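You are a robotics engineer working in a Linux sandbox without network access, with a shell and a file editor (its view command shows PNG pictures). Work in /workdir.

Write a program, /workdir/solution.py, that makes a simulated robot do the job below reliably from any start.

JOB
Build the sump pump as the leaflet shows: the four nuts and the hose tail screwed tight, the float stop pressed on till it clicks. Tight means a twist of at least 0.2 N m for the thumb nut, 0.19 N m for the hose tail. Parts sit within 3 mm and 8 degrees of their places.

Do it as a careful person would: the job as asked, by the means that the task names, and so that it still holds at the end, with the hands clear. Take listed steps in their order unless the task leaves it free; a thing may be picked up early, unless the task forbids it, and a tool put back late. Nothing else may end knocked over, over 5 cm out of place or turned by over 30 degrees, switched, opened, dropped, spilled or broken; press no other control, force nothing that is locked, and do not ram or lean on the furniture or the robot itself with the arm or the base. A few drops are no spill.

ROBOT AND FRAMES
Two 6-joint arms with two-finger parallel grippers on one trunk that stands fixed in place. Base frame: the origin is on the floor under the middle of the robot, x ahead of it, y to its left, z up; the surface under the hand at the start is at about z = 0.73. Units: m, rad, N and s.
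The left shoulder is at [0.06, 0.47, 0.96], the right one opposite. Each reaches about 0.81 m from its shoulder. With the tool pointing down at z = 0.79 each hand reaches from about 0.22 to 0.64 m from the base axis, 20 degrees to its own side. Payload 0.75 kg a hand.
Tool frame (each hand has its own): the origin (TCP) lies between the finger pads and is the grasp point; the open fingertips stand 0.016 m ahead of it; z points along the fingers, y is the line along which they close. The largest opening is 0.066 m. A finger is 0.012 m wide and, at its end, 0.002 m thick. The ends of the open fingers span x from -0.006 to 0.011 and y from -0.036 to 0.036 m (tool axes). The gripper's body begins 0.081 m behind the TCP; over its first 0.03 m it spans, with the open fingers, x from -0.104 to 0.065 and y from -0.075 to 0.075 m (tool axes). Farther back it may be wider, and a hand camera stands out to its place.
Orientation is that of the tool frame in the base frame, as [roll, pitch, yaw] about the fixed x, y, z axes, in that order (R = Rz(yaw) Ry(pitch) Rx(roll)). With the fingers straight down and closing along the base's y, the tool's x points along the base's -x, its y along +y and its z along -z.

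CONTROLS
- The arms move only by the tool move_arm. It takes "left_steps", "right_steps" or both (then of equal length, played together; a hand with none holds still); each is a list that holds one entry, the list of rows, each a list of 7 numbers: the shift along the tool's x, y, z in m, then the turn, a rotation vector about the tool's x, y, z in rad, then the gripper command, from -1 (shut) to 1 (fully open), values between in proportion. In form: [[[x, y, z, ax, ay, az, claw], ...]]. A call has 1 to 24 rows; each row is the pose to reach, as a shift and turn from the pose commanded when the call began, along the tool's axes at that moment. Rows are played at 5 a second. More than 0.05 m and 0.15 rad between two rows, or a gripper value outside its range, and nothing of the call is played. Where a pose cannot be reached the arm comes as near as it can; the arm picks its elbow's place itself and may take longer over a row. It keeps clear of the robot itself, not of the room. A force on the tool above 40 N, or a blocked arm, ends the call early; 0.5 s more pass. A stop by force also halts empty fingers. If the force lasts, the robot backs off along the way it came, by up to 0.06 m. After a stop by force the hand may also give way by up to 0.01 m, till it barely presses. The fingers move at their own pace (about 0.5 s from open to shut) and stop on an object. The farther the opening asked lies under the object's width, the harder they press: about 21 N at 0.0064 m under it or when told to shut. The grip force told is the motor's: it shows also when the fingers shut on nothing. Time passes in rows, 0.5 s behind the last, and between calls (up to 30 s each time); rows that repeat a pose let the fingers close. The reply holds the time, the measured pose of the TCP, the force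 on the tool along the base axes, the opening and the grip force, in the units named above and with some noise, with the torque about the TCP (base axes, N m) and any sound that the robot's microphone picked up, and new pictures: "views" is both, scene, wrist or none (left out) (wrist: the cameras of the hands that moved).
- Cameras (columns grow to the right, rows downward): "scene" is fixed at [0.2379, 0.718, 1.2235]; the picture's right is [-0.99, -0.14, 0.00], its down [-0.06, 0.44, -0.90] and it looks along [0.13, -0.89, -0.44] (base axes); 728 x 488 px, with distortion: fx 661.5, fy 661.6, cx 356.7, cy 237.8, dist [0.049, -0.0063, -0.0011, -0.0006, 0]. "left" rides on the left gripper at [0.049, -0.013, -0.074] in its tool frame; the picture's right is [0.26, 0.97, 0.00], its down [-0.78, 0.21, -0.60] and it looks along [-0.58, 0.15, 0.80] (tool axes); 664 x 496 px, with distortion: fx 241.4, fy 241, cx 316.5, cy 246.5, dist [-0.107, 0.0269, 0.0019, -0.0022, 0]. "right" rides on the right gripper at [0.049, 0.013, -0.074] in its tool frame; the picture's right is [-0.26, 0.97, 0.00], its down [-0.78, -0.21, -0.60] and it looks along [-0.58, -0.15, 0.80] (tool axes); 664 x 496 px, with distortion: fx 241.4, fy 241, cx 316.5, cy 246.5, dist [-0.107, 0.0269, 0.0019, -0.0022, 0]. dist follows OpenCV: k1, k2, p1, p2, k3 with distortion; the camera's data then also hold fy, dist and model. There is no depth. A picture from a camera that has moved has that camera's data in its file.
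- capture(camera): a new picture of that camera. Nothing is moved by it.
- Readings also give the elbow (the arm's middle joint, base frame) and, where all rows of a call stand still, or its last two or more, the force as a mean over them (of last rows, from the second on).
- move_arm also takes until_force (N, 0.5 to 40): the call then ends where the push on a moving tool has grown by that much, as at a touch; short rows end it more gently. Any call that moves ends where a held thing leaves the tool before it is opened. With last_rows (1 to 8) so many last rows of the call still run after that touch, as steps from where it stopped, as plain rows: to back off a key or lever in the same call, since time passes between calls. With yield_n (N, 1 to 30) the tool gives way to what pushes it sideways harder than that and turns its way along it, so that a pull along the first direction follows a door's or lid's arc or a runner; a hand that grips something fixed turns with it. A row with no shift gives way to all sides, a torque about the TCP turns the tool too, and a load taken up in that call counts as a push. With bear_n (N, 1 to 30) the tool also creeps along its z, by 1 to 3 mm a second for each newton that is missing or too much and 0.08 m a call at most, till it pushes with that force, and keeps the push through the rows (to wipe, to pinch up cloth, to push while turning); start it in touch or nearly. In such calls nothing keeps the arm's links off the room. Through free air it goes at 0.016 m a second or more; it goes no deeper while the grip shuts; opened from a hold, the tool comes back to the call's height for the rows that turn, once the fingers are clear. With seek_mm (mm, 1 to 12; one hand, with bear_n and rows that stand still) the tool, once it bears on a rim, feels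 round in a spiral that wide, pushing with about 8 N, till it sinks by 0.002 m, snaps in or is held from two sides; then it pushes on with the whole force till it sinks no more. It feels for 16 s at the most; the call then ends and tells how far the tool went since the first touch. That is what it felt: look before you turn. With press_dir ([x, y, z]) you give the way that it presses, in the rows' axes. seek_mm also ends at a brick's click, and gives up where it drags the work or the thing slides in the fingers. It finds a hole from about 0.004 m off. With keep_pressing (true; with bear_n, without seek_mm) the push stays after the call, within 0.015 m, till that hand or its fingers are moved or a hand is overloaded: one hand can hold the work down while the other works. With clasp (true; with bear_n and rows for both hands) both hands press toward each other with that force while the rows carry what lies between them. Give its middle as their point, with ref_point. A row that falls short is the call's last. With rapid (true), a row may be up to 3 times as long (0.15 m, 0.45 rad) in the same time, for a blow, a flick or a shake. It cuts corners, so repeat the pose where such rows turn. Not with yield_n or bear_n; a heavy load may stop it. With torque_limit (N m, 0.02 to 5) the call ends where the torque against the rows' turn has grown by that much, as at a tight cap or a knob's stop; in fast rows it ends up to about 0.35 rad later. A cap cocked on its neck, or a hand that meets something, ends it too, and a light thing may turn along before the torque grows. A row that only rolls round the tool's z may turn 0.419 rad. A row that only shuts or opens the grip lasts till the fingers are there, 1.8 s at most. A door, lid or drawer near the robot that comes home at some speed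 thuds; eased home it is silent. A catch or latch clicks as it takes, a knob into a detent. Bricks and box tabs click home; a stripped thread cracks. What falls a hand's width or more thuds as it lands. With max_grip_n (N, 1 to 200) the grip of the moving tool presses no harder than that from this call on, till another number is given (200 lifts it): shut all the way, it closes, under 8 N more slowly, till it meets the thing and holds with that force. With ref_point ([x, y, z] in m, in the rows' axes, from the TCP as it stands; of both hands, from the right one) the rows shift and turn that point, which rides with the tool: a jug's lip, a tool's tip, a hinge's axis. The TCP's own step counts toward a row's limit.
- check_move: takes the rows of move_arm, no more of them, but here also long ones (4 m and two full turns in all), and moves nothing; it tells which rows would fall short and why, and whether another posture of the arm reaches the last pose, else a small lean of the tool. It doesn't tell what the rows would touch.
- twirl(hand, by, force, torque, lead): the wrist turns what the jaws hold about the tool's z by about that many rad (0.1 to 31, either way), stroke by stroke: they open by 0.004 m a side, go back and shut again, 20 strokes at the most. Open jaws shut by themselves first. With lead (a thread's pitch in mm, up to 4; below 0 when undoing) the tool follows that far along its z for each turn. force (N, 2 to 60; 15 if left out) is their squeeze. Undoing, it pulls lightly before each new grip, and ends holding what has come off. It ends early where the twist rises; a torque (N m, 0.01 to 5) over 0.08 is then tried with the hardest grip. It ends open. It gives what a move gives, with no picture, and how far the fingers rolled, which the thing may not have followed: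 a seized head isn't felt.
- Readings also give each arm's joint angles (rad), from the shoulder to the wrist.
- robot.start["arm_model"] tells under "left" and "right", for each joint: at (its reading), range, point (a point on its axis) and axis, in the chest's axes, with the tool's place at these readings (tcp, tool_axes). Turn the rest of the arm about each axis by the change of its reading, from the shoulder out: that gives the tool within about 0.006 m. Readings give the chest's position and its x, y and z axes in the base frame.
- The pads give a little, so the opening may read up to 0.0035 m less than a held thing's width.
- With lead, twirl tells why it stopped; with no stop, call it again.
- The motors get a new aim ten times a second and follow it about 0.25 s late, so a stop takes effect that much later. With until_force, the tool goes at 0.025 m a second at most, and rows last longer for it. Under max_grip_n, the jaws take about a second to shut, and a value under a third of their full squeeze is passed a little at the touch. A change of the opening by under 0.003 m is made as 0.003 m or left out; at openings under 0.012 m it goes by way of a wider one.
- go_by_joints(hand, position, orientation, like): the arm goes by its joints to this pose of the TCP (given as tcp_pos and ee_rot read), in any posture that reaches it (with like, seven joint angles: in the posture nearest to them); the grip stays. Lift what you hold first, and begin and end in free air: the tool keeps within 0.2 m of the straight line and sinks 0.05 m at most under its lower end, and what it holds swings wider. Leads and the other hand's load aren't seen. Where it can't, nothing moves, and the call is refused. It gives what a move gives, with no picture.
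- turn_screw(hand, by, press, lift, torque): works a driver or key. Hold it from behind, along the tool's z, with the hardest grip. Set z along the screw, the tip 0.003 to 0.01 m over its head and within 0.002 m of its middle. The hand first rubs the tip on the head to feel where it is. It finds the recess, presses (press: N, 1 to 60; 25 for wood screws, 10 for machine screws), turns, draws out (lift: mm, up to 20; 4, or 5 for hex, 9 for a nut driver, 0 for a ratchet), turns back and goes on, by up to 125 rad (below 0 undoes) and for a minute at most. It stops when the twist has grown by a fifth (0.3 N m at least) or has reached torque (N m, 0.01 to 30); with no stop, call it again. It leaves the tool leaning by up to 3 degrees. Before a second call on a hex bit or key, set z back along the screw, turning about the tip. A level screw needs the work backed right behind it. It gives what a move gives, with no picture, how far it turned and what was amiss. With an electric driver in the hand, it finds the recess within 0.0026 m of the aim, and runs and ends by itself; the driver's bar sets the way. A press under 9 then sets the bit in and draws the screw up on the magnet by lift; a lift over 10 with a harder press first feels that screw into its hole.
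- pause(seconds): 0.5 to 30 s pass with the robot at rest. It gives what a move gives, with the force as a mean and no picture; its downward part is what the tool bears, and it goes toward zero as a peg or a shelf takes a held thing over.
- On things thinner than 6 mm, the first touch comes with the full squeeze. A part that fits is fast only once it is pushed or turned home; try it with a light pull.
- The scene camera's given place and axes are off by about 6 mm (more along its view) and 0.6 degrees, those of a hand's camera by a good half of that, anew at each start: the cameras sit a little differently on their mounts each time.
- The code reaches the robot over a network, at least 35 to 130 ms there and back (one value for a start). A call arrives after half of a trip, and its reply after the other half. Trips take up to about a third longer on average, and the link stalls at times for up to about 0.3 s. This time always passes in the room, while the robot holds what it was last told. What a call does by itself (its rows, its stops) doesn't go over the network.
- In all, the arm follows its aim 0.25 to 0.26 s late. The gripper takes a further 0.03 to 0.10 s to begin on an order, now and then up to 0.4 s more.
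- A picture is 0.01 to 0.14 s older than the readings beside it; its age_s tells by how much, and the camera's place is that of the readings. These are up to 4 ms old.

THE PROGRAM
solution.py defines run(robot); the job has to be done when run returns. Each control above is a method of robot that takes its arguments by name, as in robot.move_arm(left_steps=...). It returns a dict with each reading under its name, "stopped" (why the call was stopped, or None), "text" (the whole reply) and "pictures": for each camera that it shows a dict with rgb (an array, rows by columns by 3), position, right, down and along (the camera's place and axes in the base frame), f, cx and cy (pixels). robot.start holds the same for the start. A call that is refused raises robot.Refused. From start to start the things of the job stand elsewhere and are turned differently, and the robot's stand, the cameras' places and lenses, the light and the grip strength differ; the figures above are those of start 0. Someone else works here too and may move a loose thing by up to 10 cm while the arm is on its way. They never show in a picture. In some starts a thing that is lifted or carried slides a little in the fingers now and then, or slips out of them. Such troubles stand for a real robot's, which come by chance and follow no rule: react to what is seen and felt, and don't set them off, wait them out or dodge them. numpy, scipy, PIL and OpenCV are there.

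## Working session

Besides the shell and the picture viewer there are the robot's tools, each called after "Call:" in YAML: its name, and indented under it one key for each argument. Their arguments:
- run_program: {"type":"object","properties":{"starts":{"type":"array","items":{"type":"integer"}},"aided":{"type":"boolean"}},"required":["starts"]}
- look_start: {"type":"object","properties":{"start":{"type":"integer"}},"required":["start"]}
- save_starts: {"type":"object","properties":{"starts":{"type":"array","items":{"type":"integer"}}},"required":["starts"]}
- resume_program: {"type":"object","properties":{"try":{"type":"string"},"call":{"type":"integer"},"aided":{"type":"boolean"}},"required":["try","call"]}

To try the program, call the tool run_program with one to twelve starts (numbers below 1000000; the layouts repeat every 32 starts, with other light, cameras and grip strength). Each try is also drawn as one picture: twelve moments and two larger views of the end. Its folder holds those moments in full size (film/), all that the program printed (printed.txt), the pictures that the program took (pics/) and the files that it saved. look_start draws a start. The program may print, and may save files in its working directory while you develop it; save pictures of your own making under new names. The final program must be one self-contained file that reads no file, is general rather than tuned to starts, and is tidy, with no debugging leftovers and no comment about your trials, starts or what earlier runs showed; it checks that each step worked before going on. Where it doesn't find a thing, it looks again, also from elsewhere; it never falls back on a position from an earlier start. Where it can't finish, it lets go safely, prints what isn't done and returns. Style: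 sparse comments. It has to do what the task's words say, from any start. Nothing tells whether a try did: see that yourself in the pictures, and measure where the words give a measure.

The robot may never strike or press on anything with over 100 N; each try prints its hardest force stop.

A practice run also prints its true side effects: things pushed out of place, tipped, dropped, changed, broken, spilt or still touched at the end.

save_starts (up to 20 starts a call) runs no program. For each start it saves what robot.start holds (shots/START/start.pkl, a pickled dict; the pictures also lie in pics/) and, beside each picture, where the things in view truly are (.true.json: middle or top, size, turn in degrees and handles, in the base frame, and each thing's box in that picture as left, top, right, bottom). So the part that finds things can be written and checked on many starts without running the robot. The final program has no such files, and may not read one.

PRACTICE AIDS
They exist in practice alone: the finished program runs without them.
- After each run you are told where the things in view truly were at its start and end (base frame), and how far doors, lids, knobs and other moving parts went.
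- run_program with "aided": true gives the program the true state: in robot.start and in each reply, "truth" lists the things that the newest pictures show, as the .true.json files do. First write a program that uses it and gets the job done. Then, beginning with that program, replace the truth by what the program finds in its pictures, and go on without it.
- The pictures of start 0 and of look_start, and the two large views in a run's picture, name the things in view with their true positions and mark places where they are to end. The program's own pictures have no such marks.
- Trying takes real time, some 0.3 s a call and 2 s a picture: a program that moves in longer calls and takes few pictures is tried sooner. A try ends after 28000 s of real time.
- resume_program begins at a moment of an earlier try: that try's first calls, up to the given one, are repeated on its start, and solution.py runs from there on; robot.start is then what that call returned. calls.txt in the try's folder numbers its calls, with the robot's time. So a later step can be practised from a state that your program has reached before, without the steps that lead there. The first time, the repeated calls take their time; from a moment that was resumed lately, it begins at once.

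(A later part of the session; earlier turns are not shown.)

```bash
cd /workdir; cat src/e_hand.py src/f_parts.py
```

```text
# ---------------------------------------------------------------- the hand

OPEN = 0.0661
TIP = np.array([2.7, 0, 16.2]) * MM
PITCH = np.array([0, 1, 1, 0, 1, 0], bool)
# Cross-sections of a finger: z, x from, x to, y from, y to (mm, y counted from the pad).
FINGER = np.array([(16.2, -2.3, 7.7, 0, 1.8), (-25, -15.7, 16.4, 3.5, 18.5), (-38, -22, 19, 4.5, 23),
                   (-50, -28, 29, 5, 24), (-62, -29, 30, 6, 25), (-72, -22, 23, 7, 25)])


def finger_corners(section, width, side):
    z, x0, x1, y0, y1 = section
    return np.array([(x, side * (width / MM / 2 + y), z) for x, y in ((x0, y0), (x1, y0), (x1, y1), (x0, y1))]) * MM


def finger_edges(width):
    shape = Shape()
    for side in (1, -1):
        tip, root = (finger_corners(s, width, side) / MM for s in FINGER[:2])
        shape.line(tip[0], tip[1], 4).line(tip[0], root[0]).line(tip[2], root[2])
    return shape


def finger_section(z):
    return [np.interp(-z, -FINGER[:, 0], v) for v in FINGER.T]


def finger_depth(view, tool, width):
    """For each pixel the depth at which it meets a finger, rather too near than too far."""
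    depth, slices = np.full(view.free.shape, 9.0, np.float32), []
    levels = np.r_[np.linspace(16.2, -25, 10), -31, -38, -44, -50, -56, -62, -72]
    for side, pair in itertools.product((1, -1), zip(levels, levels[1:])):
        P = np.vstack([finger_corners(finger_section(z), width, side) for z in pair])
        P = P[:, None, None] + np.linspace(0, 1, 4)[:, None] * (P[None, :, None] - P[:, None, None])
        Q = apply(inv(view.T) @ tool, P.reshape(-1, 3))
        slices.append((Q[:, 2].min(), cv2.convexHull(np.round(np.clip(view.lens(Q), -2000, 2000)).astype(np.int32))))
    for near, hull in sorted(slices, key=lambda s: -s[0]):
        cv2.fillConvexPoly(depth, hull, near)
    depth[-45:] = 0
    return cv2.erode(depth, np.ones((5, 5), np.uint8)).astype(np.float16)


@functools.cache
def hand_balls(millimetres):
    """Balls that cover the hand at an opening."""
    balls = []
    for z, side in itertools.product((16.2, 12, 8, 3, -2, -8, -15, -23, -31, -39, -48, -58, -70), (1, -1)):
        c = finger_corners(finger_section(z), millimetres * MM, side)
        for a, b in zip(c, np.roll(c, 1, 0)):
            n = int(norm(b - a) / (0.004 + (16 - z) * 8e-5)) + 1
            balls += [(*(a + (b - a) * k / n) / MM, 0) for k in range(n)]
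    balls += [(x, y, -95, 15) for x in (-11, 11) for y in range(-64, 65, 16)]
    balls += [(0, 0, z, 33) for z in range(-115, -230, -20)]
    balls += [(x, y, -84, 14) for x in (32, 52) for y in (-13, 13)]
    balls += [(x, y, z, 18) for x, z in ((-50, -122), (-72, -118), (-92, -104), (-95, -125)) for y in (-14, 14)]
    return np.array(balls) * MM


def upward(T):
    return T[:3, 2] if T[2, 2] > 0.9 else Z


class Arm:
    """One arm. Poses are true poses: joint offsets and the camera's mount are corrected, friction is led."""

    def __init__(self, robot, name):
        self.robot, self.name = robot, name
        start, side = robot.start, 1 if name == 'left' else -1
        self.shoulder = np.array(start['chest position']) + (0.06, 0.47 * side, 0)
        self.signs = np.array([-side, 1, 1, -side, 1, -side])
        self.offsets = np.zeros(6)
        # Where each joint rests beside its command after a move backward and after a move forward.
        self.lag = np.array([[6, 33, 17, 3, 3, 6], [-6, 8, 1, -3, -1, -6]]) * 1e-3
        self.way = np.ones(6, int)
        self.opening, self.load, self.heard, self.wood = OPEN, None, '', None
        self.read(start)
        self.command, self.synced = self.T, False
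        self.mount = self.named_mount = inv(self.T) @ View(start['pictures'][name]).T
        self.fingers = 0.7

    @property
    def q(self):
        return self.reading + self.offsets

    @property
    def T(self):
        return links(self.shoulder, self.q)[0]

    def read(self, reply):
        q = np.array(reply[self.name + '_joint angles'])[[0, 1, 3, 4, 5, 6]] * self.signs
        T = links(self.shoulder, q)[0]
        R = Rotation.from_euler('xyz', reply[self.name + '_ee_rot']).as_matrix()
        weight = np.array([6.0] * 3 + [1.2] * 3)
        J = jacobian(self.shoulder, q, T[:3, 3]) * weight[:, None]
        error = np.r_[reply[self.name + '_tcp_pos'] - T[:3, 3], rotvec(R @ T[:3, :3].T)] * weight
        self.reading = self.aim = q + np.linalg.solve(J.T @ J + np.eye(6), J.T @ error)
        self.width, self.moment = reply[self.name + '_grip_width'], np.array(reply[self.name + '_moment'])
        self.heard += str(reply.get('heard', ''))
        self.reply = reply  #D

    def sync(self):
        """Make the commanded pose known by naming it outright."""
        T = links(self.shoulder, np.clip(self.reading - self.lag.mean(0), LOW, HIGH - 0.01))[0]
        self.read(self.robot.go_by_joints(hand=self.name, position=T[:3, 3].tolist(),
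                                          orientation=Rotation.from_matrix(T[:3, :3]).as_euler('xyz').tolist()))
        self.command, self.synced = T, True

    def send(self, poses, openings, **options):
        rows = [[*gap(self.command, T).tolist(), float(2 * w / OPEN - 1)] for T, w in zip(poses, openings)]
        reply = self.robot.move_arm(**{self.name + '_steps': [rows]}, **options)
        self.read(reply)
        self.command, self.opening = poses[-1], openings[-1]
        note(self, reply)  #D
        if reply['stopped'] or 'out of reach' in reply['text']:
            self.command, self.synced = links(self.shoulder, self.reading)[0], False
            raise Trouble(f"the {self.name} arm: {reply['stopped'] or 'out of reach'}")

    def drive(self, orders, openings, **options):
        """Command these joint angles one after the other, in rows that are short enough."""
        poses, widths = [self.command], []
        for order, width in zip(orders, np.broadcast_to(openings, len(orders))):
            order[1:3] = min(order[1], HIGH[1] - 0.003), max(order[2], CRANK + 0.15)
            last, x = poses[-1], gap(poses[-1], links(self.shoulder, order)[0])
            n = int(max(norm(x[:3]) / 0.048, norm(x[3:]) / 0.145) / (3 if options.get('rapid') else 1)) + 1
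            poses += [last @ step(x * k / n) for k in range(1, n + 1)]
            widths += [min(width, OPEN)] * n
        for k in range(0, len(widths), 24):
            self.send(poses[k + 1:k + 25], widths[k:k + 24], **options)

    def play(self, path, opening=None, touching=False):
        """Move through joint angles. In free air the friction is learnt anew."""
        if np.isnan(path).any():
            raise Trouble(f'the {self.name} arm cannot reach a pose')
        aim, orders, moving = self.aim, [], np.zeros(6, bool)
        for q in np.asarray(path) - self.offsets:
            far = abs(q - aim) > 0.0012
            self.way, aim, moving = np.where(far, q > aim, self.way), np.where(far, q, aim), moving | far
            orders.append(q - np.where(moving | touching & PITCH, self.lag[self.way, range(6)], self.lag.mean(0)))
        self.drive(orders, self.opening if opening is None else opening)
        if touching:
            self.aim = np.where(moving | PITCH, aim, self.aim)
        elif self.synced:
            error = np.clip(self.reading - q, -0.02, 0.02) * moving
            self.lag[self.way, range(6)] += 0.35 * error
            self.lag[1 - self.way, range(6)] += 0.15 * error

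    def roll(self, q, rolls, openings):
        """Roll the wrist briskly about joint angles q; the other joints are led back to q while the fingers are open."""
        far = abs(q - self.q) > 0.002
        self.way = np.where(far, q > self.q, self.way)
        lags = [np.where(far & (width > 0), self.lag[self.way, range(6)], self.lag.mean(0)) for width in openings]
        self.drive(q - self.offsets - lags + np.outer(rolls, np.eye(6)[5]), openings, rapid=True)

    def clasp(self, opening, **options):
        """Move only the fingers."""
        aim = self.aim
        self.send([self.command] * 2, [min(opening, OPEN)] * 2, **options)
        self.aim = aim

    def line(self, T, pace):
        start = self.T
        x = gap(start, T)
        n = int(max(norm(x[:3]) / pace, norm(x[3:]) / (4 * pace))) + 1
        return solve(self.shoulder, np.array([start @ step(x * k / n) for k in range(1, n + 1)]))

    def go(self, T, pace=0.02, **options):
        self.play(self.line(T, pace), **options)

    def rise(self, height, pace=0.007):
        """Go straight up, as far as the arm reaches."""
        path = self.line(lifted(self.T, height), pace)
        path = path[np.cumprod(path[:, 2] > CRANK + 0.16) > 0]
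        if len(path):
            self.play(path)

    def height(self, goal):
        """How far the load is above a pose."""
        return (self.T @ self.load.held - goal)[:3, 3] @ upward(goal)

    def over(self, goal, height):
        """The tool's pose that holds the load so far above a pose."""
        return shift(upward(goal) * height) @ goal @ inv(self.load.held)

    def settle(self, T, point=TIP, within=0.0005, tries=3, pace=0.006):
        """Go to a pose and correct until a point of the hand is there."""
        for _ in range(tries):
            self.go(T, pace)
            if norm((apply(self.T, point) - apply(T, point)) * (1, 1, 0.4)) < within:
                break

    def balls(self):
        """Balls that cover the hand and what it holds."""
        if self.load:
            return np.vstack([hand_balls(int(self.width / MM)), skin_balls(self.load.kind.shape, self.load.held)])
        return hand_balls(round(self.opening / MM))

    def route(self, goal, things, margin=0.015):
        """A way for the joints that keeps the hand off the things, over higher and higher detours."""
        balls, ends = self.balls(), (self.q, goal)

        def room(q):
            return clearance(moved(links(self.shoulder, q)[0], balls), things, margin)

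        def raised(q, height):
            T = lifted(links(self.shoulder, q)[0], height)
            inward = unit((self.shoulder - T[:3, 3]) * (1, 1, 0))
            for back in np.arange(0, 0.2, 0.005):
                if strain(self.shoulder, shift(inward * back) @ T) < np.inf:
                    return solve(self.shoulder, shift(inward * back) @ T)
            return q

        spots = [(links(self.shoulder, q)[0][:3, 3], room(q) - 0.003) for q in ends]
        top = max(p[2] for p, _ in spots)
        best = (-np.inf, None)
        for height in (None, 0, 0.02, 0.05, 0.08, 0.12, 0.17):
            stops = [] if height is None else [raised(q, top + height - p[2]) for q, (p, _) in zip(ends, spots)]
            stops, path = [ends[0], *stops, ends[1]], []
            for a, b in zip(stops, stops[1:]):
                x = gap(links(self.shoulder, a)[0], links(self.shoulder, b)[0])
                n = int(max(norm(x[:3]) / 0.012, abs(b - a).max() / 0.06)) + 1
                path += [a + (b - a) * k / n for k in range(1, n + 1)]
            worst = 0
            for q in path:
                p = links(self.shoulder, q)[0][:3, 3]
                need = min(margin, *(gap0 + 0.15 * norm(p - p0) for p0, gap0 in spots))
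                worst = min(worst, room(q) - need)
                if worst < best[0]:
                    break
            best = max(best, (worst, path), key=lambda b: b[0])
            if worst == 0:
                break
        if best[0] < -0.01:
            raise Trouble(f'the {self.name} arm finds no free way')
        return best[1]

    def travel(self, T, things, opening=None):
        goal = solve(self.shoulder, T)
        if np.isnan(goal).any():
            raise Trouble(f'the {self.name} arm cannot reach a pose')
        if not self.synced:
            self.sync()
        self.opening = max(self.opening, opening or 0)
        path = self.route(goal, things)
        n = len(path)
        self.play([path[k] for k in range(n) if k < 1 or k >= n - 2 or (n - k) % 2 == 0] + path[-1:], opening)

    def viewpoint(self, point, things, distance, along=-Z, spins=range(0, 360, 20)):
        """The handiest tool pose that shows a point above the fingers from about this direction, or None."""
        ray = self.mount[:3, :3] @ unit([0, -0.5, 1])
        out = unit((point - self.shoulder) * (1, 1, 0))
        q0, options = self.q, []
        for lean, spin in itertools.product((0, 0.15, 0.3, 0.5, 0.75, 1.1), spins):
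            v = unit(along + lean * out)
            R = rot(v * spin * DEG) @ rot(swing(-Z, v)) @ rot(Z * heading(out)) @ DOWN @ rot(swing(ray, Z))
            T = pose(R, point - v * distance - R @ self.mount[:3, 3])
            if strain(self.shoulder, T) < np.inf:
                q = solve(self.shoulder, T)
                options.append((5 * lean + 0.3 * abs(q - q0).max() + 0.3 * abs(q[3]), T))
        for _, T in sorted(options, key=lambda o: o[0]):
            if clearance(moved(T, self.balls()), things) > 0.015:
                return T

    def picture(self):
        view = View(self.robot.capture(camera=self.name)['pictures'][self.name], self.T @ self.mount)
        view.arm, view.reading, view.width = self, self.reading, self.width
        view.free = finger_depth(view, self.T, self.width)
        return view

    def find_fingers(self, view):
        """Correct the camera's mount by where the fingertips show, if they show better than before."""
        bare = copy.copy(view)
        bare.T, bare.free = self.named_mount, np.full_like(view.free, 9)
        shape, sigma = finger_edges(view.width), [0.005] * 3 + [0.004] * 3
        best = max((fit([bare], shape, shift(d), sigma, (8, 5, 3, 2, 1, 1), np.eye(4))
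                    for d in itertools.product((-0.005, 0, 0.005), repeat=3)), key=lambda f: f.score)
        log('fingers', self.name, best.score, best.T[:3, 3] / MM)  #D
        if best.score > self.fingers:
            self.mount, self.fingers = inv(best.T) @ self.named_mount, best.score


# ---------------------------------------------------------------- the pump's parts

TABLE, BOARD, PLATE = 0.730, 0.742, 0.754
BOARD_HALF = np.array([0.16, 0.4])
STUDS = [(47, 47), (-47, 47), (-47, -47), (47, -47)]
ROD, OUTLET = (-98, 0), (88, 0)
TILTS = (0, 5, -5, 12, -12, 24, -24, 36, -36, 48, -48, 60, -60, 75, -75, 90, -90, 110, -110, 135, -135)


def foot_shape():
    s = Shape().block((-5, 0), (120, 68), -12, 0).frame((-5, 0), (119.4, 67.4), -0.8, 0.5)
    s.frame((0, -56), (30.2, 6.1), 0.1).frame((90, -34), (18.1, 6.1), 0.1)
    s.tube(24.6, 0, 17.2, 4.4).ring(24.6, 17.2).ring(4.4, 17.2)
    for at in STUDS:
        s.drum(7.8, 0, 17.2, at=at).drum(2.7, 17.2, 59.5, at=at, ends=(0, 0)).ring(2, 60.7, at)
    s.drum(9, 0, 7, at=ROD).drum(4, 7, 82, at=ROD, ends=(0, 0.5)).drum(2.8, 82, 92, at=ROD, ends=(0, 1))
    return s


def add_lugs(s, radius, height, bore, half, rib):
    for at in STUDS:
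        yaw = heading(at)
        R = rot(Z * yaw)
        s.drum(radius, 0, height, bore, at, ends=(0.4, 1)).block((R @ (46, 0, 0))[:2], (14, half), 0, rib, yaw)
        for y, (z, w) in itertools.product((half, -half), ((0.5, 0.4), (rib, 1))):
            s.line(R @ (37, y, z), R @ (57, y, z), w)
    return s


def casing_shape():
    s = Shape().tube(36, 0, 23.6, 30).tube(36, 0, 19.1, 24.8).tube(36, 0, 3, 14.8).wall(36, 0, 23.6).ring(36, 1, w=0.4)
    s.ring(36, 23.6).ring(29.9, 23.6).ring(24.8, 19.1).ring(14.8, 3).ring(29.9, 19.1, w=0.4).ring(24.8, 3, w=0.4)
    s.tube(18, 0, 33, 10.3, OUTLET).wall(18, 0, 33, OUTLET).drum(15.8, 33, 43.7, 10.3, OUTLET, ends=(0, 1))
    s.block((53, 0), (19, 11.8), 0, 15.3)
    for y, z in itertools.product((11.8, -11.8), (1, 15.3)):
        s.line((36, y, z), (72, y, z), 0.5)
    return add_lugs(s, 8.9, 23.9, 3.4, 4, 20.9)


def motor_shape():
    s = Shape().drum(35.8, 0, 6, ends=(0.4, 0.7)).drum(28.9, 6, 62, ends=(1, 0)).drum(28.9, 62, 73.6, ends=(1, 0.7))
    return add_lugs(s.tube(25, 0, 77.9).ring(25, 77.9, w=0.7).ring(9, 78), 10.8, 5.8, 3.5, 8.2, 5.8)


def grip(width, z, at=(0, 0), azimuth=0, cost=0.0):
    """Where the fingertips take a part: they close along its y, turned by the azimuth (mm, degrees)."""
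    return pose(rot(Z * azimuth * DEG), np.array([*at, z]) * MM), width * MM, cost


class Kind:
    """A sort of part. Its origin is the middle of its underside; a round one may be turned about its z at will."""

    def __init__(self, name, paint, shape, grips, round=True, number=1, rack=None, two_way=False):
        self.name, self.paint, self.shape, self.round, self.number = name, paint, shape, round, number
        low, high = shape.bounds()
        self.height, self.radius = high[2], abs(np.r_[low[:2], high[:2]]).max()
        shape.middle = Z * self.height / 2
        self.lying = max(np.arange(90, 115) * DEG, key=lambda a: ((shape.skin() - shape.middle) @ rot(Y * a)[2]).min())
        self.grips, self.rack, self.two_way = grips, rack, two_way
        self.racked = rack and Group([(shape, np.eye(4)), (rack[1], np.eye(4))])

    def shown(self, held):
        """The share of its edges that the hand's camera sees in front of the fingers; 0 if it is too near."""
        eye = apply(inv(held), (0.049, 0, -0.074))
        P, _, weight = self.shape.outline(eye, 0.006)
        x, y, z = (apply(held, P) - (0.049, 0, -0.074)).T
        seen = (x > -0.46 * z) & (x < 0.15 * z) & (abs(y) < 1.1 * z) & ~self.shape.hides(eye, P)
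        return weight @ seen / weight.sum() * (self.shape.distance(eye[None])[0] > 0.035)

    def grasps(self):
        """Poses of the tool on the part, each with the width between the fingers and a cost."""
        grasps = []
        for (G, width, cost), tilt in itertools.product(self.grips, TILTS if self.round else TILTS[:11]):
            deeper = np.interp(abs(tilt), (48, 75), (0, 0.003))
            tool = G @ pose(rot(Y * tilt * DEG) @ DOWN) @ shift(Z * deeper - TIP)
            shown = 1 if self.round else self.shown(inv(tool))
            balls = moved(tool, hand_balls(round(width / MM) + 2))
            if shown > 0.15 and clearance(balls, [(self.shape, np.eye(4))]) > 0:
                grasps.append((tool, width, cost + abs(tilt) / 40 + 2 * max(0, 1 - shown / 0.3)))
        return grasps


class Part:
    """held: its pose in a hand; place: its pose on the foot, once fitted; unsure: it has to be looked at again."""

    def __init__(self, kind, T):
        self.kind, self.T, self.shape = kind, T, kind.shape
        self.arm = self.held = self.place = None
        self.unsure = self.lost = False
        self.score = self.width = self.relays = 0

    @property
    def body(self):
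        return self.kind.shape, self.T

    @property
    def middle(self):
        return apply(self.T, self.kind.shape.middle)


FOOT = Kind('pump foot', GREY, foot_shape(), [grip(52.6, 7, azimuth=a) for a in range(0, 360, 30)], round=False)
SHAFT = Kind('ceramic shaft', GREY | WOOD | GLARE, Shape().drum(4, 0, 74, ends=(0.5, 0.5)), [grip(8, 52)], two_way=True,
             rack=(0.0002, Shape().drum(10.7, 0, 11.3, ends=(0.5, 0.5))))
SCREEN = Kind('inlet screen', GREY, Shape().drum(28.9, 0, 17, 27.1, ends=(0.5, 1)), [grip(57.8, 7)], two_way=True)
BUSH = Kind('thrust bush', YELLOW | GLARE, Shape().drum(8.4, 0, 9, 5.2, ends=(0.5, 1)), [grip(16.8, 3.5)], two_way=True)
CASING = Kind('pump casing', BLUE, casing_shape(),
              [grip(8, 10, np.multiply(at, 0.7), heading(at) / DEG) for at in STUDS]
              + [grip(11.2, 11, at, a + flip, 0.2) for at, a in (((0, 30.4), 0), ((0, -30.4), 0), ((-30.4, 0), 90))
                 for flip in (0, 180)]
              + [grip(17.8, 13, at, heading(at) / DEG + a, 0.2) for at in STUDS for a in (0, 25, -25, 50, -50)]
              + [grip(36, 22, OUTLET, a, 0.4) for a in (0, 30, -30, 60, -60)], round=False)
IMPELLER = Kind('impeller', GREY, Shape().tube(21.9, 0, 9).ring(21.9, 1.5).drum(12.4, 14.4, 42.3, ends=(1, 0.7))
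                .tube(11.15, 0, 44, 4.2).ring(11.15, 44, w=0.7).ring(4.2, 44),
                [grip(24.8, 28), grip(24.8, 35, cost=0.3)])
SEAL = Kind('casing seal', RED, Shape().tube(29.3, 1.6, 3.4, 24.5).tube(27.8, 0, 5, 26)
            .ring(26.9, 2.5, cord=2.65).ring(26.9, 2.5, cord=-2.65), [grip(5, 1, (0, 27)), grip(5, 1, (0, -27))], two_way=True,
            rack=(0.010, Shape().block((0, 17), (28, 5), -10, 0).block((0, -17), (28, 5), -10, 0)))
MOTOR = Kind('pump motor', DARK, motor_shape(), [grip(57.8, 48, azimuth=a) for a in range(0, 360, 15)], round=False)
WASHER = Kind('stud washer', GREY, Shape().tube(8.9, 0, 2, 3.5).ring(8.9, 2).ring(3.55, 2).ring(8.9, 0, w=0.3),
              [grip(17.8, -3), grip(17.8, 0.3, cost=0.5)], number=4, two_way=True, rack=(0.008, Shape().tube(5.5, -8, 0).tube(2.7, 0, 4)))
NUT = Kind('thumb nut', YELLOW | GLARE, Shape().drum(12.75, 4, 14, 3.2, ends=(0.7, 1)).drum(7, 0, 4, 3.2, ends=(1, 0)), [grip(25.5, 7)], number=4)
VALVE = Kind('check valve', RED, Shape().tube(9.7, 0, 3).ring(9.7, 2.7).drum(4.8, 3, 33.8, ends=(0.3, 0.7)),
             [grip(9.6, 26)])
TAIL = Kind('hose tail', GREY, Shape().drum(20.6, 0, 16.6, ends=(0.7, 1)).tube(10.5, 16.6, 22)
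            .tube(11.25, 22, 48, 7.8).wall(12.1, 22, 44, w=0.6).ring(11.25, 48).ring(7.8, 48),
            [grip(41, 7), grip(22.6, 30, cost=0.5)])
FLOAT = Kind('switch float', YELLOW, Shape().drum(21, 4.5, 31, ends=(0.7, 0.7)).tube(16, 0, 36.2, 4.6)
             .ring(16, 36.2).ring(6.35, 36.2).ring(16, 0).ring(6.35, 0),
             [grip(42, 17), grip(42, 26, cost=0.3)])
STOP = Kind('float stop', GREEN, Shape().drum(8.9, 0, 13.6, ends=(0.7, 0.5)).tube(7, 0, 15.8).ring(7, 15.8, w=0.7).ring(3.3, 0),
            [grip(17.8, 6)])
```

```bash
cd /workdir; cat src/g_find.py src/h_foot.py
```

```text
# ---------------------------------------------------------------- finding parts

SURE = 0.6
SLAB = Shape().block((0, 0), BOARD_HALF / MM - 3, -12, -1)
PITCH_XY = 0.002
GRID = np.stack(np.meshgrid(np.arange(0.12, 0.8, PITCH_XY), np.arange(-0.8, 0.56, PITCH_XY), [BOARD + 0.005],
                            indexing='ij'), -1)[:, :, 0]


def cells(P):
    """Where points lie in the grid."""
    return np.clip((P[:, :2] - GRID[0, 0, :2]) / PITCH_XY + 0.5, 0, np.subtract(GRID.shape[:2], 1)).astype(np.int32)


def worth(view, P):
    """How well a picture shows points: best from near and from straight above."""
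    away = view.T[:3, 3] - P
    return view.sees(P) * unit(away)[:, 2] ** 3 / (away ** 2).sum(1)


class Map:
    """What several pictures show of the bench, seen from above: for each colour its share and its edges."""

    def __init__(self, views):
        P = GRID.reshape(-1, 3)
        self.layers, total = np.zeros((8, len(P), 4), np.float32), np.full(len(P), 1e-3, np.float32)
        for view in views:
            k = np.flatnonzero(np.linalg.norm(P - view.T[:3, 3], axis=1) < 2 * (view.T[2, 3] - BOARD))
            uv, w = view.project(P[k]), worth(view, P[k]) ** 2
            x, y = ((view.project(P[k] + a * 1e-4) - uv) @ [1, 1j] for a in (X, Y))
            edge, paint = view.pick(view.field, uv), view.pick(view.paint, uv)
            normal = np.sqrt(edge).conj()
            turned = abs(edge) * np.exp(2j * np.arctan2((normal * y).real, (normal * x).real))
            total[k] += w
            for bit, layer in enumerate(self.layers):
                m = (paint >> bit) % 2 > 0
                layer[k[m]] += np.c_[w, w * abs(edge), w * turned.real, w * turned.imag][m]
        self.layers = (self.layers / total[:, None]).reshape(8, *GRID.shape[:2], 4)
        self.seen = total.reshape(GRID.shape[:2]) > 0.05

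    def layer(self, paint):
        return sum(layer for bit, layer in enumerate(self.layers) if paint >> bit & 1)

    def board(self):
        """The pose of the wooden board."""
        wood = self.layer(WOOD)[..., 0] * self.seen - 0.5 * self.seen
        u, v = np.meshgrid(np.arange(-120, 121), np.arange(-230, 231), indexing='ij')
        options = []
        for yaw in np.arange(-10, 10.1, 0.7) * DEG:
            out = np.maximum(abs(u * np.cos(yaw) + v * np.sin(yaw)) - BOARD_HALF[0] / PITCH_XY,
                             abs(v * np.cos(yaw) - u * np.sin(yaw)) - BOARD_HALF[1] / PITCH_XY) - 0.5
            kernel = np.clip(-out, -1, 1) * (abs(out) < 12)
            match = cv2.filter2D(wood, -1, kernel.astype(np.float32), borderType=cv2.BORDER_CONSTANT)
            x, y, _ = GRID.reshape(-1, 3)[match.argmax()]
            options.append((match.max(), pose(rot(Z * yaw), (x, y, BOARD))))
        return max(options, key=lambda o: o[0])[1]

    def spots(self, kind, allowed):
        """Where edges that border on a part's colour run every way, the likeliest place first."""
        r = int(min(kind.radius + 0.003, 0.04) / PITCH_XY)
        disc = cv2.getStructuringElement(cv2.MORPH_ELLIPSE, (2 * r + 1, 2 * r + 1)) / np.float32(np.pi * r * r)
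        layer = cv2.GaussianBlur(self.layer(kind.paint) * allowed[..., None], (0, 0), 1 + r / 6)
        share, amount, c, s = cv2.split(cv2.filter2D(layer, -1, disc))
        cue = (amount - np.hypot(c, s)) * (1 if kind.round else share) * allowed
        peaks = (cue == ndimage.maximum_filter(cue, r + 3)) & (cue > max(0.002, 0.1 * cue.max()))
        return GRID[peaks][np.argsort(-cue[peaks])]


def sweep(views, kind, shape, T, reach, others, plane=(X, Y)):
    """Slide a part along a plane to where it matches edges and colours best: its score, and its pose in each view.

    The first view leads; the others may disagree with it by some millimetres.
    """
    n = int(min(reach / 0.0016, 13))
    u = np.linspace(-reach, reach, 2 * n + 1)
    moves = np.stack(np.meshgrid(u, u), -1).reshape(-1, 2) @ plane
    middle, skin = apply(T, kind.shape.middle), kind.shape.skin()
    skin = apply(T, skin[::len(skin) // 24 + 1])
    scores = []
    for view in views:
        line = Outline(view, shape, T, others, np.clip(kind.radius / 0.005, 4, 12))
        field = view.pick(view.field, line.uv[:, None] + moves @ T[:3, :3] @ line.slope.transpose(0, 2, 1))
        edges = (line.weight * (line.normal @ [1, -1j]) ** 2 @ field).real
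        slide = view.project(middle + moves) - view.project(middle)
        colours = view.pick(view.paint, view.project(skin[view.sees(skin, others)])[:, None] + slide) & kind.paint > 0
        scores.append(edges * (0.3 + colours.sum(0) / (len(colours) + 1)) - 0.15 * line.weight.sum())
    size = 2 * int(0.006 * n / reach) + 1
    total = scores[0] + sum(ndimage.maximum_filter(s.reshape(len(u), -1), size).ravel() for s in scores[1:])
    near = abs(moves - moves[total.argmax()]).max(1) < 0.0061
    return total.max(), [shift(moves[np.where(near, s, -np.inf).argmax()]) @ T for s in scores]


def attitudes(kind, tipped):
    """The ways a part may be turned as it rests."""
    if not kind.round:
        return [rot(Z * a * DEG) for a in range(0, 90 if kind is MOTOR else 360, 6)]
    if not tipped:
        return [np.eye(3)]
    leans = (18, 8), (35, 12), (55, 12), (kind.lying / DEG, 24), (180, 1 - kind.two_way)
    return [rot(rot(Z * 2 * np.pi * k / n) @ X * tilt * DEG) for tilt, n in leans for k in range(n)]


def colour_share(view, kind, T, others):
    skin = apply(T, kind.shape.skin())
    match = view.pick(view.paint, view.project(skin[view.sees(skin, others)])) & kind.paint > 0
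    return match.sum() / (len(match) + 1)


def resting(kind, R, point, floor):
    centre = kind.shape.middle if kind.round else 0 * Z
    return pose(R, [*(point - R @ centre)[:2], floor - (kind.shape.skin() @ R[2]).min()])


def occluders(views, kind, point, bodies):
    """The bodies that may hide something of a part near a point."""
    def between(eye, shape, T):
        lo, hi = shape.bounds()
        c = apply(T, (lo + hi) / 2)
        u = np.clip((c - eye) @ (point - eye) / norm(point - eye) ** 2, 0, 1)
        return norm(eye + u * (point - eye) - c) < norm(hi - lo) / 2 + 1.2 * kind.radius + kind.height / 2
    return [body for body in bodies if any(between(v.T[:3, 3], *body) for v in views)]


def beyond(board, P):
    """How far points lie outside the board's outline."""
    return (abs(apply(inv(board), P)[..., :2]) - BOARD_HALF).max(-1)


def best_views(views, point, radius, number):
    around = point + 0.7 * radius * np.vstack([X, -X, Y, -Y])
    worths = np.array([worth(v, around).mean() for v in views])
    return [views[k] for k in np.argsort(-worths)[:number] if worths[k] > 0.12 * worths.max()]


class Match:
    """A part's pose as found: score is the mean support of its edges, gain how much of the pictures it explains."""

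    def __init__(self, kind, T, score, gain, racked):
        self.T, self.score, self.gain, self.racked = T, score, gain, racked
        self.middle = apply(T, kind.shape.middle)


def match(views, kind, point, board, bodies, reach, tipped=False, racked=False):
    """The pose near a point that explains the pictures best, or None."""
    views, out = best_views(views, point, kind.radius, 3), beyond(board, point)
    others = occluders(views, kind, point, bodies)
    edge = abs(out) < 0.6 * kind.radius + 0.01
    floors = [TABLE, BOARD] if edge and kind.round else [TABLE if out > 0.015 else BOARD]
    if any(shape is FOOT.shape and shape.distance(apply(inv(T), [[*point[:2], PLATE - 0.006]]))[0] < 0
           for shape, T in others) and kind.round:
        floors = [PLATE]
    rests = [resting(kind, R, point, floor) for R in attitudes(kind, tipped)
             for floor in floors[:1 if 0.1 < R[2, 2] < 0.999 else 2]]
    if racked:
        rests = [resting(kind, np.eye(3), point, BOARD + kind.rack[0])]
    shape, screens = kind.racked if racked else kind.shape, others + [(SLAB, board)] * int(out > 0)
    options = sorted((sweep(views, kind, shape, T, reach, screens) for T in rests if views), key=lambda o: -o[0])
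    best, lean = None, 0.1 if tipped or (edge and not kind.round) else 0.015
    for _, poses in [o for o in options[:4] if o[0] > max(0.7 * options[0][0], 0)]:
        sigma = [0.002] * 3 + [lean, lean, 0.01 if kind.round else 0.1]
        fits = [fit(views[:1], shape, poses[0], sigma, (2.5, 1.5, 1) if kind.round else (6, 4, 2.5, 1.5, 1), None, screens)]
        T = fits[0].T
        fits += [fit([v], shape, P @ inv(poses[0]) @ T, [0.002] * 3 + [0.02] * 3, (2, 1.5, 1), None, screens)
                 for v, P in zip(views[1:], poses[1:])]
        count = sum(f.count + 1 for f in fits)
        score = sum(f.count * f.score * min(1, 0.4 + colour_share(v, kind, f.T, screens))
                    for f, v in zip(fits, views)) / count
        skin = apply(T, kind.shape.skin())
        afloat = skin[:, 2].min() > BOARD - 0.005 and beyond(board, skin.mean(0)) > 0.007
        sunk = ((beyond(board, skin) < -0.005) & (skin[:, 2] < BOARD - 0.007)).any()
        gain = count * (score - 0.3 - tipped * (0.02 if T[2, 2] > -0.5 else 0.06) - 0.1 * (afloat or sunk))
        if score > 0.3 and (best is None or gain > best.gain) and clearance(skin_balls(kind.shape, T), others) > -0.006:
            best = Match(kind, T, score, gain, racked)
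    return best


def find(views, chart, board, kind, number, bodies, racked, strayed=False):
    """Matches for parts of a kind that are not among the bodies, the best first; it stops at so many sure ones."""
    local = apply(inv(board), GRID)
    allowed = (beyond(board, GRID) < (0.15 if strayed else 0.065)) & (local[..., 0] > -BOARD_HALF[0] - 0.062)
    allowed &= (local[..., 0] < BOARD_HALF[0] + 0.008) | (abs(local[..., 1]) > 0.25)
    for shape, T in bodies:
        lo, hi = shape.bounds()
        near = np.linalg.norm(GRID - apply(T, (lo + hi) / 2), axis=-1) < norm(hi - lo) / 2 + 0.01
        for height in (0.014,) if strayed else (0, 0.008):
            allowed[near] &= shape.distance(apply(inv(T), GRID[near] + Z * height)) > 0.005
    found, reach = [], max(0.008 + 0.25 * kind.radius + 0.15 * kind.height, 0.02 * (kind in (SHAFT, SCREEN)))

    def apart(point, matches):
        return all(norm((point - m.middle)[:2]) > max(kind.radius, 0.014) for m in matches)

    def sure():
        return [m for m in found if m.score > SURE]

    def attempt(point, tipped=False):
        new = match(views, kind, point, board, bodies, reach, tipped, racked)
        options = sorted(found + [new] * bool(new), key=lambda m: -m.gain)
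        found.clear()
        for m in options:
            if apart(m.middle, found):
                found.append(m)

    def tile(point):
        near = best_views(views, point, kind.radius, 2)
        T = resting(kind, np.eye(3), point, BOARD + (kind.rack[0] if racked else 0))
        shape = kind.racked if racked else kind.shape
        return sweep(near, kind, shape, T, reach, occluders(near, kind, point, bodies)) if near else (0, [T])

    points = []
    for spot in chart.spots(kind, allowed)[:3 * number + 5]:
        eye = max(views, key=lambda v: worth(v, spot[None])[0]).T[:3, 3]
        points.append(spot + (eye - spot) * min(kind.height * 0.7, 0.05 if kind is SHAFT else 0.01) / (eye[2] - spot[2]))
        if len(sure()) < number and apart(points[-1], sure()):
            attempt(points[-1])
    if len(sure()) < number and kind in (SHAFT, SCREEN):
        tiles = GRID[::17, ::17][(allowed & chart.seen & (beyond(board, GRID) < 0.015))[::17, ::17]]
        for _, poses in sorted(map(tile, tiles), key=lambda t: -t[0])[:3]:
            attempt(poses[0][:3, 3])
    for rank, point in enumerate(points if kind.round and not racked else []):
        edgy = beyond(board, point) > -0.6 * kind.radius - 0.005 and not apart(point, found[:number])
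        if edgy or (len(sure()) < number and apart(point, sure()) and rank < 2 * number + 2):
            attempt(point, tipped=True)
    return sorted(found, key=lambda m: -m.score)


def label_proof(view, T, bodies):
    """How much a picture speaks for the motor's blue label lying where this pose has it."""
    a, z = (g.ravel() for g in np.meshgrid(np.linspace(-125, -55, 12) * DEG, np.linspace(0.024, 0.047, 6)))
    normal = np.c_[np.cos(a), np.sin(a), 0 * a]
    P = apply(T, normal * 0.0292 + np.outer(z, Z))
    facing = (unit(view.T[:3, 3] - P) * (normal @ T[:3, :3].T)).sum(1)
    blue = view.pick(view.paint, view.project(P)) & BLUE > 0
    return (view.sees(P, bodies) * np.clip(2 * facing - 0.4, 0, 1)) @ (blue - 0.25)


# ---------------------------------------------------------------- the foot, and what it shows of the arms

class Plan:
    """A picture redrawn as seen from straight above, true to scale at one height."""

    def __init__(self, view, z, pitch, slant=50 * DEG):
        eye = view.T[:3, 3]
        half = (eye[2] - z) * np.tan(slant)
        self.z, self.pitch, self.corner = z, pitch, eye[:2] - half
        u = np.arange(0, 2 * half, pitch)
        P = np.stack([*np.meshgrid(u + self.corner[0], u + self.corner[1]), np.full((len(u), len(u)), z)], -1)
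        Q = apply(inv(view.T), P)
        uv = view.lens(Q).astype(np.float32)
        self.seen = view.shows(uv) & (Q[..., 2] > 0.02) & (np.linalg.norm(P[..., :2] - eye[:2], axis=-1) < half)
        self.rgb = view.colours(uv)

    def point(self, row, column):
        return np.array([*(self.corner + np.array([column, row]) * self.pitch), self.z])


def foot_guesses(view):
    """Poses at which a dark plate with the foot's two white labels might lie."""
    plan = Plan(view, PLATE, 0.003, 58 * DEG)
    tone = np.log(plan.rgb + 20)
    dark = -tone.mean(-1) - 0.7 * (tone[..., 0] - tone[..., 2])
    dark = ((dark - dark[plan.seen].mean()) * plan.seen).astype(np.float32)
    u, v = np.meshgrid(*[np.arange(-50, 51) * 3.0] * 2)
    guesses = []
    for yaw in np.arange(0, 360, 6) * DEG:
        x, y = u * np.cos(yaw) + v * np.sin(yaw), v * np.cos(yaw) - u * np.sin(yaw)

        def inside(at, half):
            return np.maximum(abs(x - at[0]) - half[0], abs(y - at[1]) - half[1])
        edge = inside((-5, 0), (120, 68))
        label = np.minimum(inside((0, -56), (30, 6)), inside((90, -34), (18, 6)))
        parts = (edge < 0) & (edge > -15) & (label > 0), (edge > 0) & (edge < 15), (label > 2) & (label < 7), label < 0
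        kernel = sum(w * m / m.sum() for w, m in zip((1, -1, 0.6, -0.6), parts))
        match = cv2.filter2D(dark, -1, kernel.astype(np.float32), borderType=cv2.BORDER_CONSTANT)
        guesses.append((match.max(), pose(rot(Z * yaw), plan.point(*np.unravel_index(match.argmax(), match.shape)))))
    return sorted(guesses, key=lambda g: -g[0])[:3]


def calibrate(arms, foot, sights):
    """Joint offsets of both arms and the foot's pose that agree best with sights (view, foot in camera, cov)."""
    roots = [np.linalg.cholesky(np.linalg.inv(4 * cov + np.diag([0.0003] * 3 + [0.002] * 3) ** 2)).T
             for _, _, cov in sights]
    sigma = np.array([0.1, 0.1, 0.001, 0.004, 0.004, 1] + [0.01, 0.01, 0.015, 0.04, 0.04, 0.04] * 2)
    foot = level(foot, PLATE)

    def errors(x):
        offsets = dict(zip(arms, x[6:].reshape(2, 6)))
        F = foot @ step(x[:6])
        return np.concatenate([x / sigma] + [
            root @ gap(F, links(v.arm.shoulder, v.reading + offsets[v.arm])[0] @ v.arm.mount @ seen)
            for (v, seen, _), root in zip(sights, roots)])

    x = np.concatenate([np.zeros(6)] + [arm.offsets for arm in arms])
    x = least_squares(errors, x, x_scale=sigma, loss='soft_l1', f_scale=2, max_nfev=12).x
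    for arm, offsets in zip(arms, x[6:].reshape(2, 6)):
        arm.offsets = offsets
    log('calib', len(sights), x[:6] * 1e3, x[6:] / DEG, 'rms', float(errors(x)[18:].std()))  #D
    return foot @ step(x[:6])


def refresh(view):
    view.T = links(view.arm.shoulder, view.reading + view.arm.offsets)[0] @ view.arm.mount


def wood_colour(views, foot):
    """How these pictures show the wood round the foot."""
    a = np.linspace(0, 2 * np.pi, 200)
    way = np.c_[np.cos(a), np.sin(a), 0 * a]
    way /= abs(way).max(1, keepdims=True)
    P = apply(foot, np.vstack([way * (120 + e, 68 + e, 0) - (5, 0, 12) for e in (15, 25, 35)]) * MM)
    return np.median(np.vstack([chroma(v.colours(v.project(P[v.sees(P, [(FOOT.shape, foot)])]))) for v in views]), 0)
```

```bash
cd /workdir; cat src/i_bench.py
```

```text
# ---------------------------------------------------------------- the bench

ROOM = (Shape().block((450, 0), (400, 900), 0, TABLE / MM).block((0, 0), (190, 900), 0, 835)
        .tube(90, 0, 1000, at=(60, 470)).tube(90, 0, 1000, at=(60, -470)), np.eye(4))
PLANK = Shape().block((0, 0), BOARD_HALF / MM + 2, -12, 0)
LEAFLET = Shape().block((100, 0), (100, 250), -50, 320)
COVER = Shape().block((0, 0), (300, 700), -70, 48)
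CRUISE = BOARD + 0.064
SEEN = 0.45
PLAINEST_FIRST = CASING, MOTOR, FLOAT, SEAL, VALVE, STOP, NUT, IMPELLER, SCREEN, WASHER, TAIL, BUSH, SHAFT


def sigmas(side, height, lean, spin):
    return np.array([side, side, height, lean, lean, spin])


class Bench:
    """The two arms and what is known about the things in front of them."""

    def __init__(self, robot):
        self.arms = [Arm(robot, 'right'), Arm(robot, 'left')]
        self.board, self.surveyed = shift((0.46, -0.08, BOARD)), False
        self.foot, self.foot_doubt, self.parts, self.racks, self.pump = None, None, [], [], []

    def bodies(self, *but):
        return [p.body for p in self.parts if not (p.arm or p.lost or p in but)]

    def things(self, *but):
        leaflet = self.board @ pose(rot(Y * 0.4), (BOARD_HALF[0] + 0.015, 0, TABLE - BOARD))
        return [ROOM, (PLANK, self.board), (LEAFLET, leaflet)] + self.racks + self.bodies(*but)

    def obstacles(self):
        """What a travelling hand keeps off: also a layer over the bench in which something may stand unseen."""
        return self.things() + [(COVER, lifted(self.board, 0 if self.surveyed else 0.06))]

    def park(self, arm):
        T = pose(DOWN, arm.shoulder + (0.27, 0, 0.02))
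        if norm(arm.T[:3, 3] - T[:3, 3]) > 0.03:
            arm.travel(T, self.obstacles())

    def visit(self, arm, T, opening=None):
        """Bring a hand to a pose, with the other arm out of its way."""
        self.park(self.arms[arm is self.arms[0]])
        arm.travel(T, self.obstacles(), opening)

    def look(self, point, distance, along=-Z, arm=None, **options):
        """A list with a picture of a point from about this direction; empty where the arm cannot get there."""
        arm = arm or min(self.arms, key=lambda a: norm(point - a.shoulder))
        T = arm.viewpoint(point, self.obstacles(), distance, along, **options)
        if T is None:
            return []
        self.visit(arm, T, None if arm.load else OPEN)
        return [arm.picture()]

    def calibrate(self):
        """Look at the foot from several sides with each arm: that shows the arms' errors, and the board."""
        views, sights = [], []

        def own():
            return [view for view, _, _ in sights if view.arm is arm]

        def sight(view):
            views.append(view)
            if arm.fingers < 0.92:
                arm.find_fingers(view)
            refresh(view)
            starts = [self.foot.T] if own() else [T for _, T in foot_guesses(view)]
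            best = max((fit([view], FOOT.shape, T, [0.02] * 3 + [0.06] * 3, (8, 6, 4, 2, 1, 1)) for T in starts),
                       key=lambda f: f.score)
            log('foot', arm.name, best.score, best.count)  #D
            if best.score > 0.55 and best.count > 170:
                if self.foot is None:
                    self.foot = Part(FOOT, best.T)
                    self.foot.place, self.parts = np.eye(4), [self.foot]
                sights.append((view, inv(view.T) @ best.T, best.cov))
                self.foot.T = calibrate(self.arms, self.foot.T, sights)

        for arm in self.arms:
            for spot in (None, (0.42, -0.08), (0.42, 0.04), (0.42, -0.22), (0.32, -0.08), (0.52, -0.08), (0.42, 0.2)):
                for view in self.look(np.array([*spot, PLATE]), 0.3, arm=arm) if spot else [arm.picture()]:
                    sight(view)
                if own():
                    break
            else:
                raise Trouble(f'the {arm.name} camera does not find the pump foot')
            out = unit((self.foot.middle - arm.shoulder) * (1, 1, 0))
            side = np.cross(Z, out)
            for k, (distance, spin, lean) in enumerate((
                    (0.24, 0, 0.5 * out), (0.24, 90, 0.5 * side), (0.24, 150, 0 * out), (0.24, -90, 0.4 * out),
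                    (0.3, 150, 0.5 * out), (0.3, -60, out - 0.5 * side), (0.32, 60, out + 0.5 * side), (0.3, 0, out))):
                if k < 4 or len(own()) < 4:
                    for view in self.look(self.foot.T[:3, 3], distance, lean - Z, arm, spins=spin + np.array([0, -30, 30])):
                        sight(view)
        for view in views:
            refresh(view)
        for arm in self.arms:
            arm.wood = wood_colour(own(), self.foot.T)
        self.board = Map(views).board()
        self.join(self.foot)

    def survey(self):
        points = [(x, y, 0) for k, y in enumerate((0.42, 0.21, 0, -0.21, -0.42))
                  for x in (-0.15, 0, 0.14)[::1 if k % 2 else -1]]
        return [view for point in apply(self.board, points) for view in self.look(point, 0.25)]

    def identify(self, views):
        """Find all parts in pictures of the whole bench."""
        chart = Map(views)
        self.board, self.surveyed = chart.board(), True
        for kind in PLAINEST_FIRST:
            matches = find(views, chart, self.board, kind, kind.number, self.bodies(), bool(kind.rack))
            for k in range(kind.number):
                part = Part(kind, self.foot.T)
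                self.parts.append(part)
                part.lost = k >= len(matches)
                if not part.lost:
                    self.adopt(part, matches[k], views)

    def adopt(self, part, found, views):
        kind, point = part.kind, found.middle
        part.T, part.lost, part.shape = found.T, False, kind.racked if found.racked else kind.shape
        part.unsure = found.score < SURE - 0.1 * found.racked or found.T[2, 2] < 0.995
        part.unsure |= kind.round and not found.racked and beyond(self.board, point) > -kind.radius
        if found.racked:
            self.racks.append((kind.rack[1], found.T))
        if kind is MOTOR:
            options = [part.T @ pose(rot(Z * k * np.pi / 2)) for k in range(4)]
            proof = np.array([sum(label_proof(view, T, self.bodies(part)) for view in views) for T in options])
            second, first = np.argsort(proof)[2:]
            part.T, part.unsure = options[first], part.unsure or proof[first] - proof[second] < 15
            log('label', proof)  #D
        log('found', kind.name, found.score, point / MM, angle(found.T[:3, 2], Z) / DEG, part.unsure, truly(kind, part.T))  #D

    def inspect(self, part):
        """Look closely at a loose part from several sides; False if it is not there."""
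        kind, point = part.kind, part.middle
        if kind is MOTOR:
            views = [v for a in range(4) for v in self.look(point, 0.2, rot(Z * a * np.pi / 2) @ part.T[:3, 1] - Z)]
        else:
            distance = 0.15 + kind.radius / 2 + kind.height / 2
            views = self.look(point, distance) + self.look(point, distance + 0.02, 0.6 * Y * np.sign(point[1]) - Z)
        ways = [(False, False)] + [(True, False)] * kind.round + [(False, True)] * (part.shape is kind.racked)
        matches = [match(views, kind, point, self.board, self.bodies(part), 0.012 + 0.2 * kind.height, *way)
                   for way in ways if views]
        found = max(filter(None, matches), key=lambda m: m.gain + 5 * m.racked, default=None)
        if found is None or found.score < SEEN:
            log('inspect failed', kind.name, found and found.score)  #D
            return False
        self.adopt(part, found, views)
        part.unsure = False
        return True

    def search(self, part):
        """Find a loose part anew: round about its last place, then all over the bench."""
        kind, point, views = part.kind, part.middle * (1, 1, 0) + Z * BOARD, []
        for stage in ([0 * X], 0.1 * np.array([X, Y, -X, -Y]), None):
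            views += self.survey() if stage is None else [v for d in stage for v in self.look(point + d, 0.25)]
            part.lost, chart = True, Map(views)
            matches = [m for racked in {False, part.shape is kind.racked}
                       for m in find(views, chart, self.board, kind, 1, self.bodies(), racked, strayed=True)]
            for found in sorted(matches, key=lambda m: -m.score)[:2 + (stage is None)]:
                if found.score > (0.35 if stage is None else SEEN):
                    self.adopt(part, found, views)
                    if self.inspect(part):
                        return True
        part.lost, part.T = True, resting(kind, np.eye(3), point, BOARD)
        return False

    def see(self, view, part, T, cov, reach=0.0, others=None, guesses=(), plane=(X, Y)):
        """Fit a part near a pose that is known with this covariance; it is also sought within a reach of it."""
        kind = part.kind
        loads = [(arm.load.kind.shape, arm.T @ arm.load.held) for arm in self.arms if arm.load not in (None, part)]
        others = occluders([view], kind, apply(T, kind.shape.middle), (others or self.bodies(part)) + loads)
        starts = [T, *guesses]
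        if reach:
            swept = sorted((sweep([view], kind, part.shape, S, reach, others, plane) for S in starts), key=lambda s: -s[0])
            starts = [T] + [poses[0] for _, poses in swept[:3]]
        spreads = (4,) * int(kind.radius > 0.04) + (2.5, 1.5, 1, 1)
        found = max((fit([view], part.shape, S, cov, spreads, T, others) for S in starts), key=lambda f: f.score)
        share = colour_share(view, kind, found.T, others)
        found.good = found.score * min(1, 0.5 + share) > SEEN
        shot(view, part, found, others)  #D
        log('  see', kind.name, found.score, int(found.count), 'col', share, gap(T, found.T)[:3] / MM, gap(T, found.T)[3:] / DEG, truly(kind, found.T))  #D
        return found

    def join(self, part):
        """From now on this fitted part helps to locate the pump."""
        self.pump.append(part)
        self.foot.shape = Group([(p.kind.shape, p.place) for p in self.pump])

    def locate(self, view, fresh=False, guesses=()):
        """Bring the pump's pose up to date, as this hand sees it from here; False if the picture is not clear."""
        T = level(self.foot.T, PLATE) if fresh else self.foot.T
        cov = doubt(sigmas(0.005, 0.003, 0.012, 0.03)) if fresh else 3 * self.foot_doubt + doubt([0.0005] * 3 + [0.004] * 3)
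        found = self.see(view, self.foot, T, cov, 0.012 * fresh, self.bodies(*self.pump) + [(SLAB, self.board)], guesses)
        if found.score < SEEN or found.count < 90:
            return False
        self.foot_doubt = found.cov
        for part in self.parts:
            if part.place is not None:
                part.T = found.T @ part.place
        return True

    def find_pump(self, arm):
        """Look for the pump from above, wherever it may have been moved."""
        for offset in (0 * X, 0.1 * Y, -0.1 * Y):
            for view in self.look(self.foot.middle + offset, 0.24, arm=arm):
                last = self.foot.T
                for T in [last] + [T for _, T in foot_guesses(view)]:
                    self.foot.T = fit([view], self.foot.shape, T, sigmas(0.02, 0.005, 0.03, 0.06), (8, 6, 4)).T
                    if self.locate(view, fresh=True):
                        return
                self.foot.T = last
        raise Trouble('the pump was not found')
```

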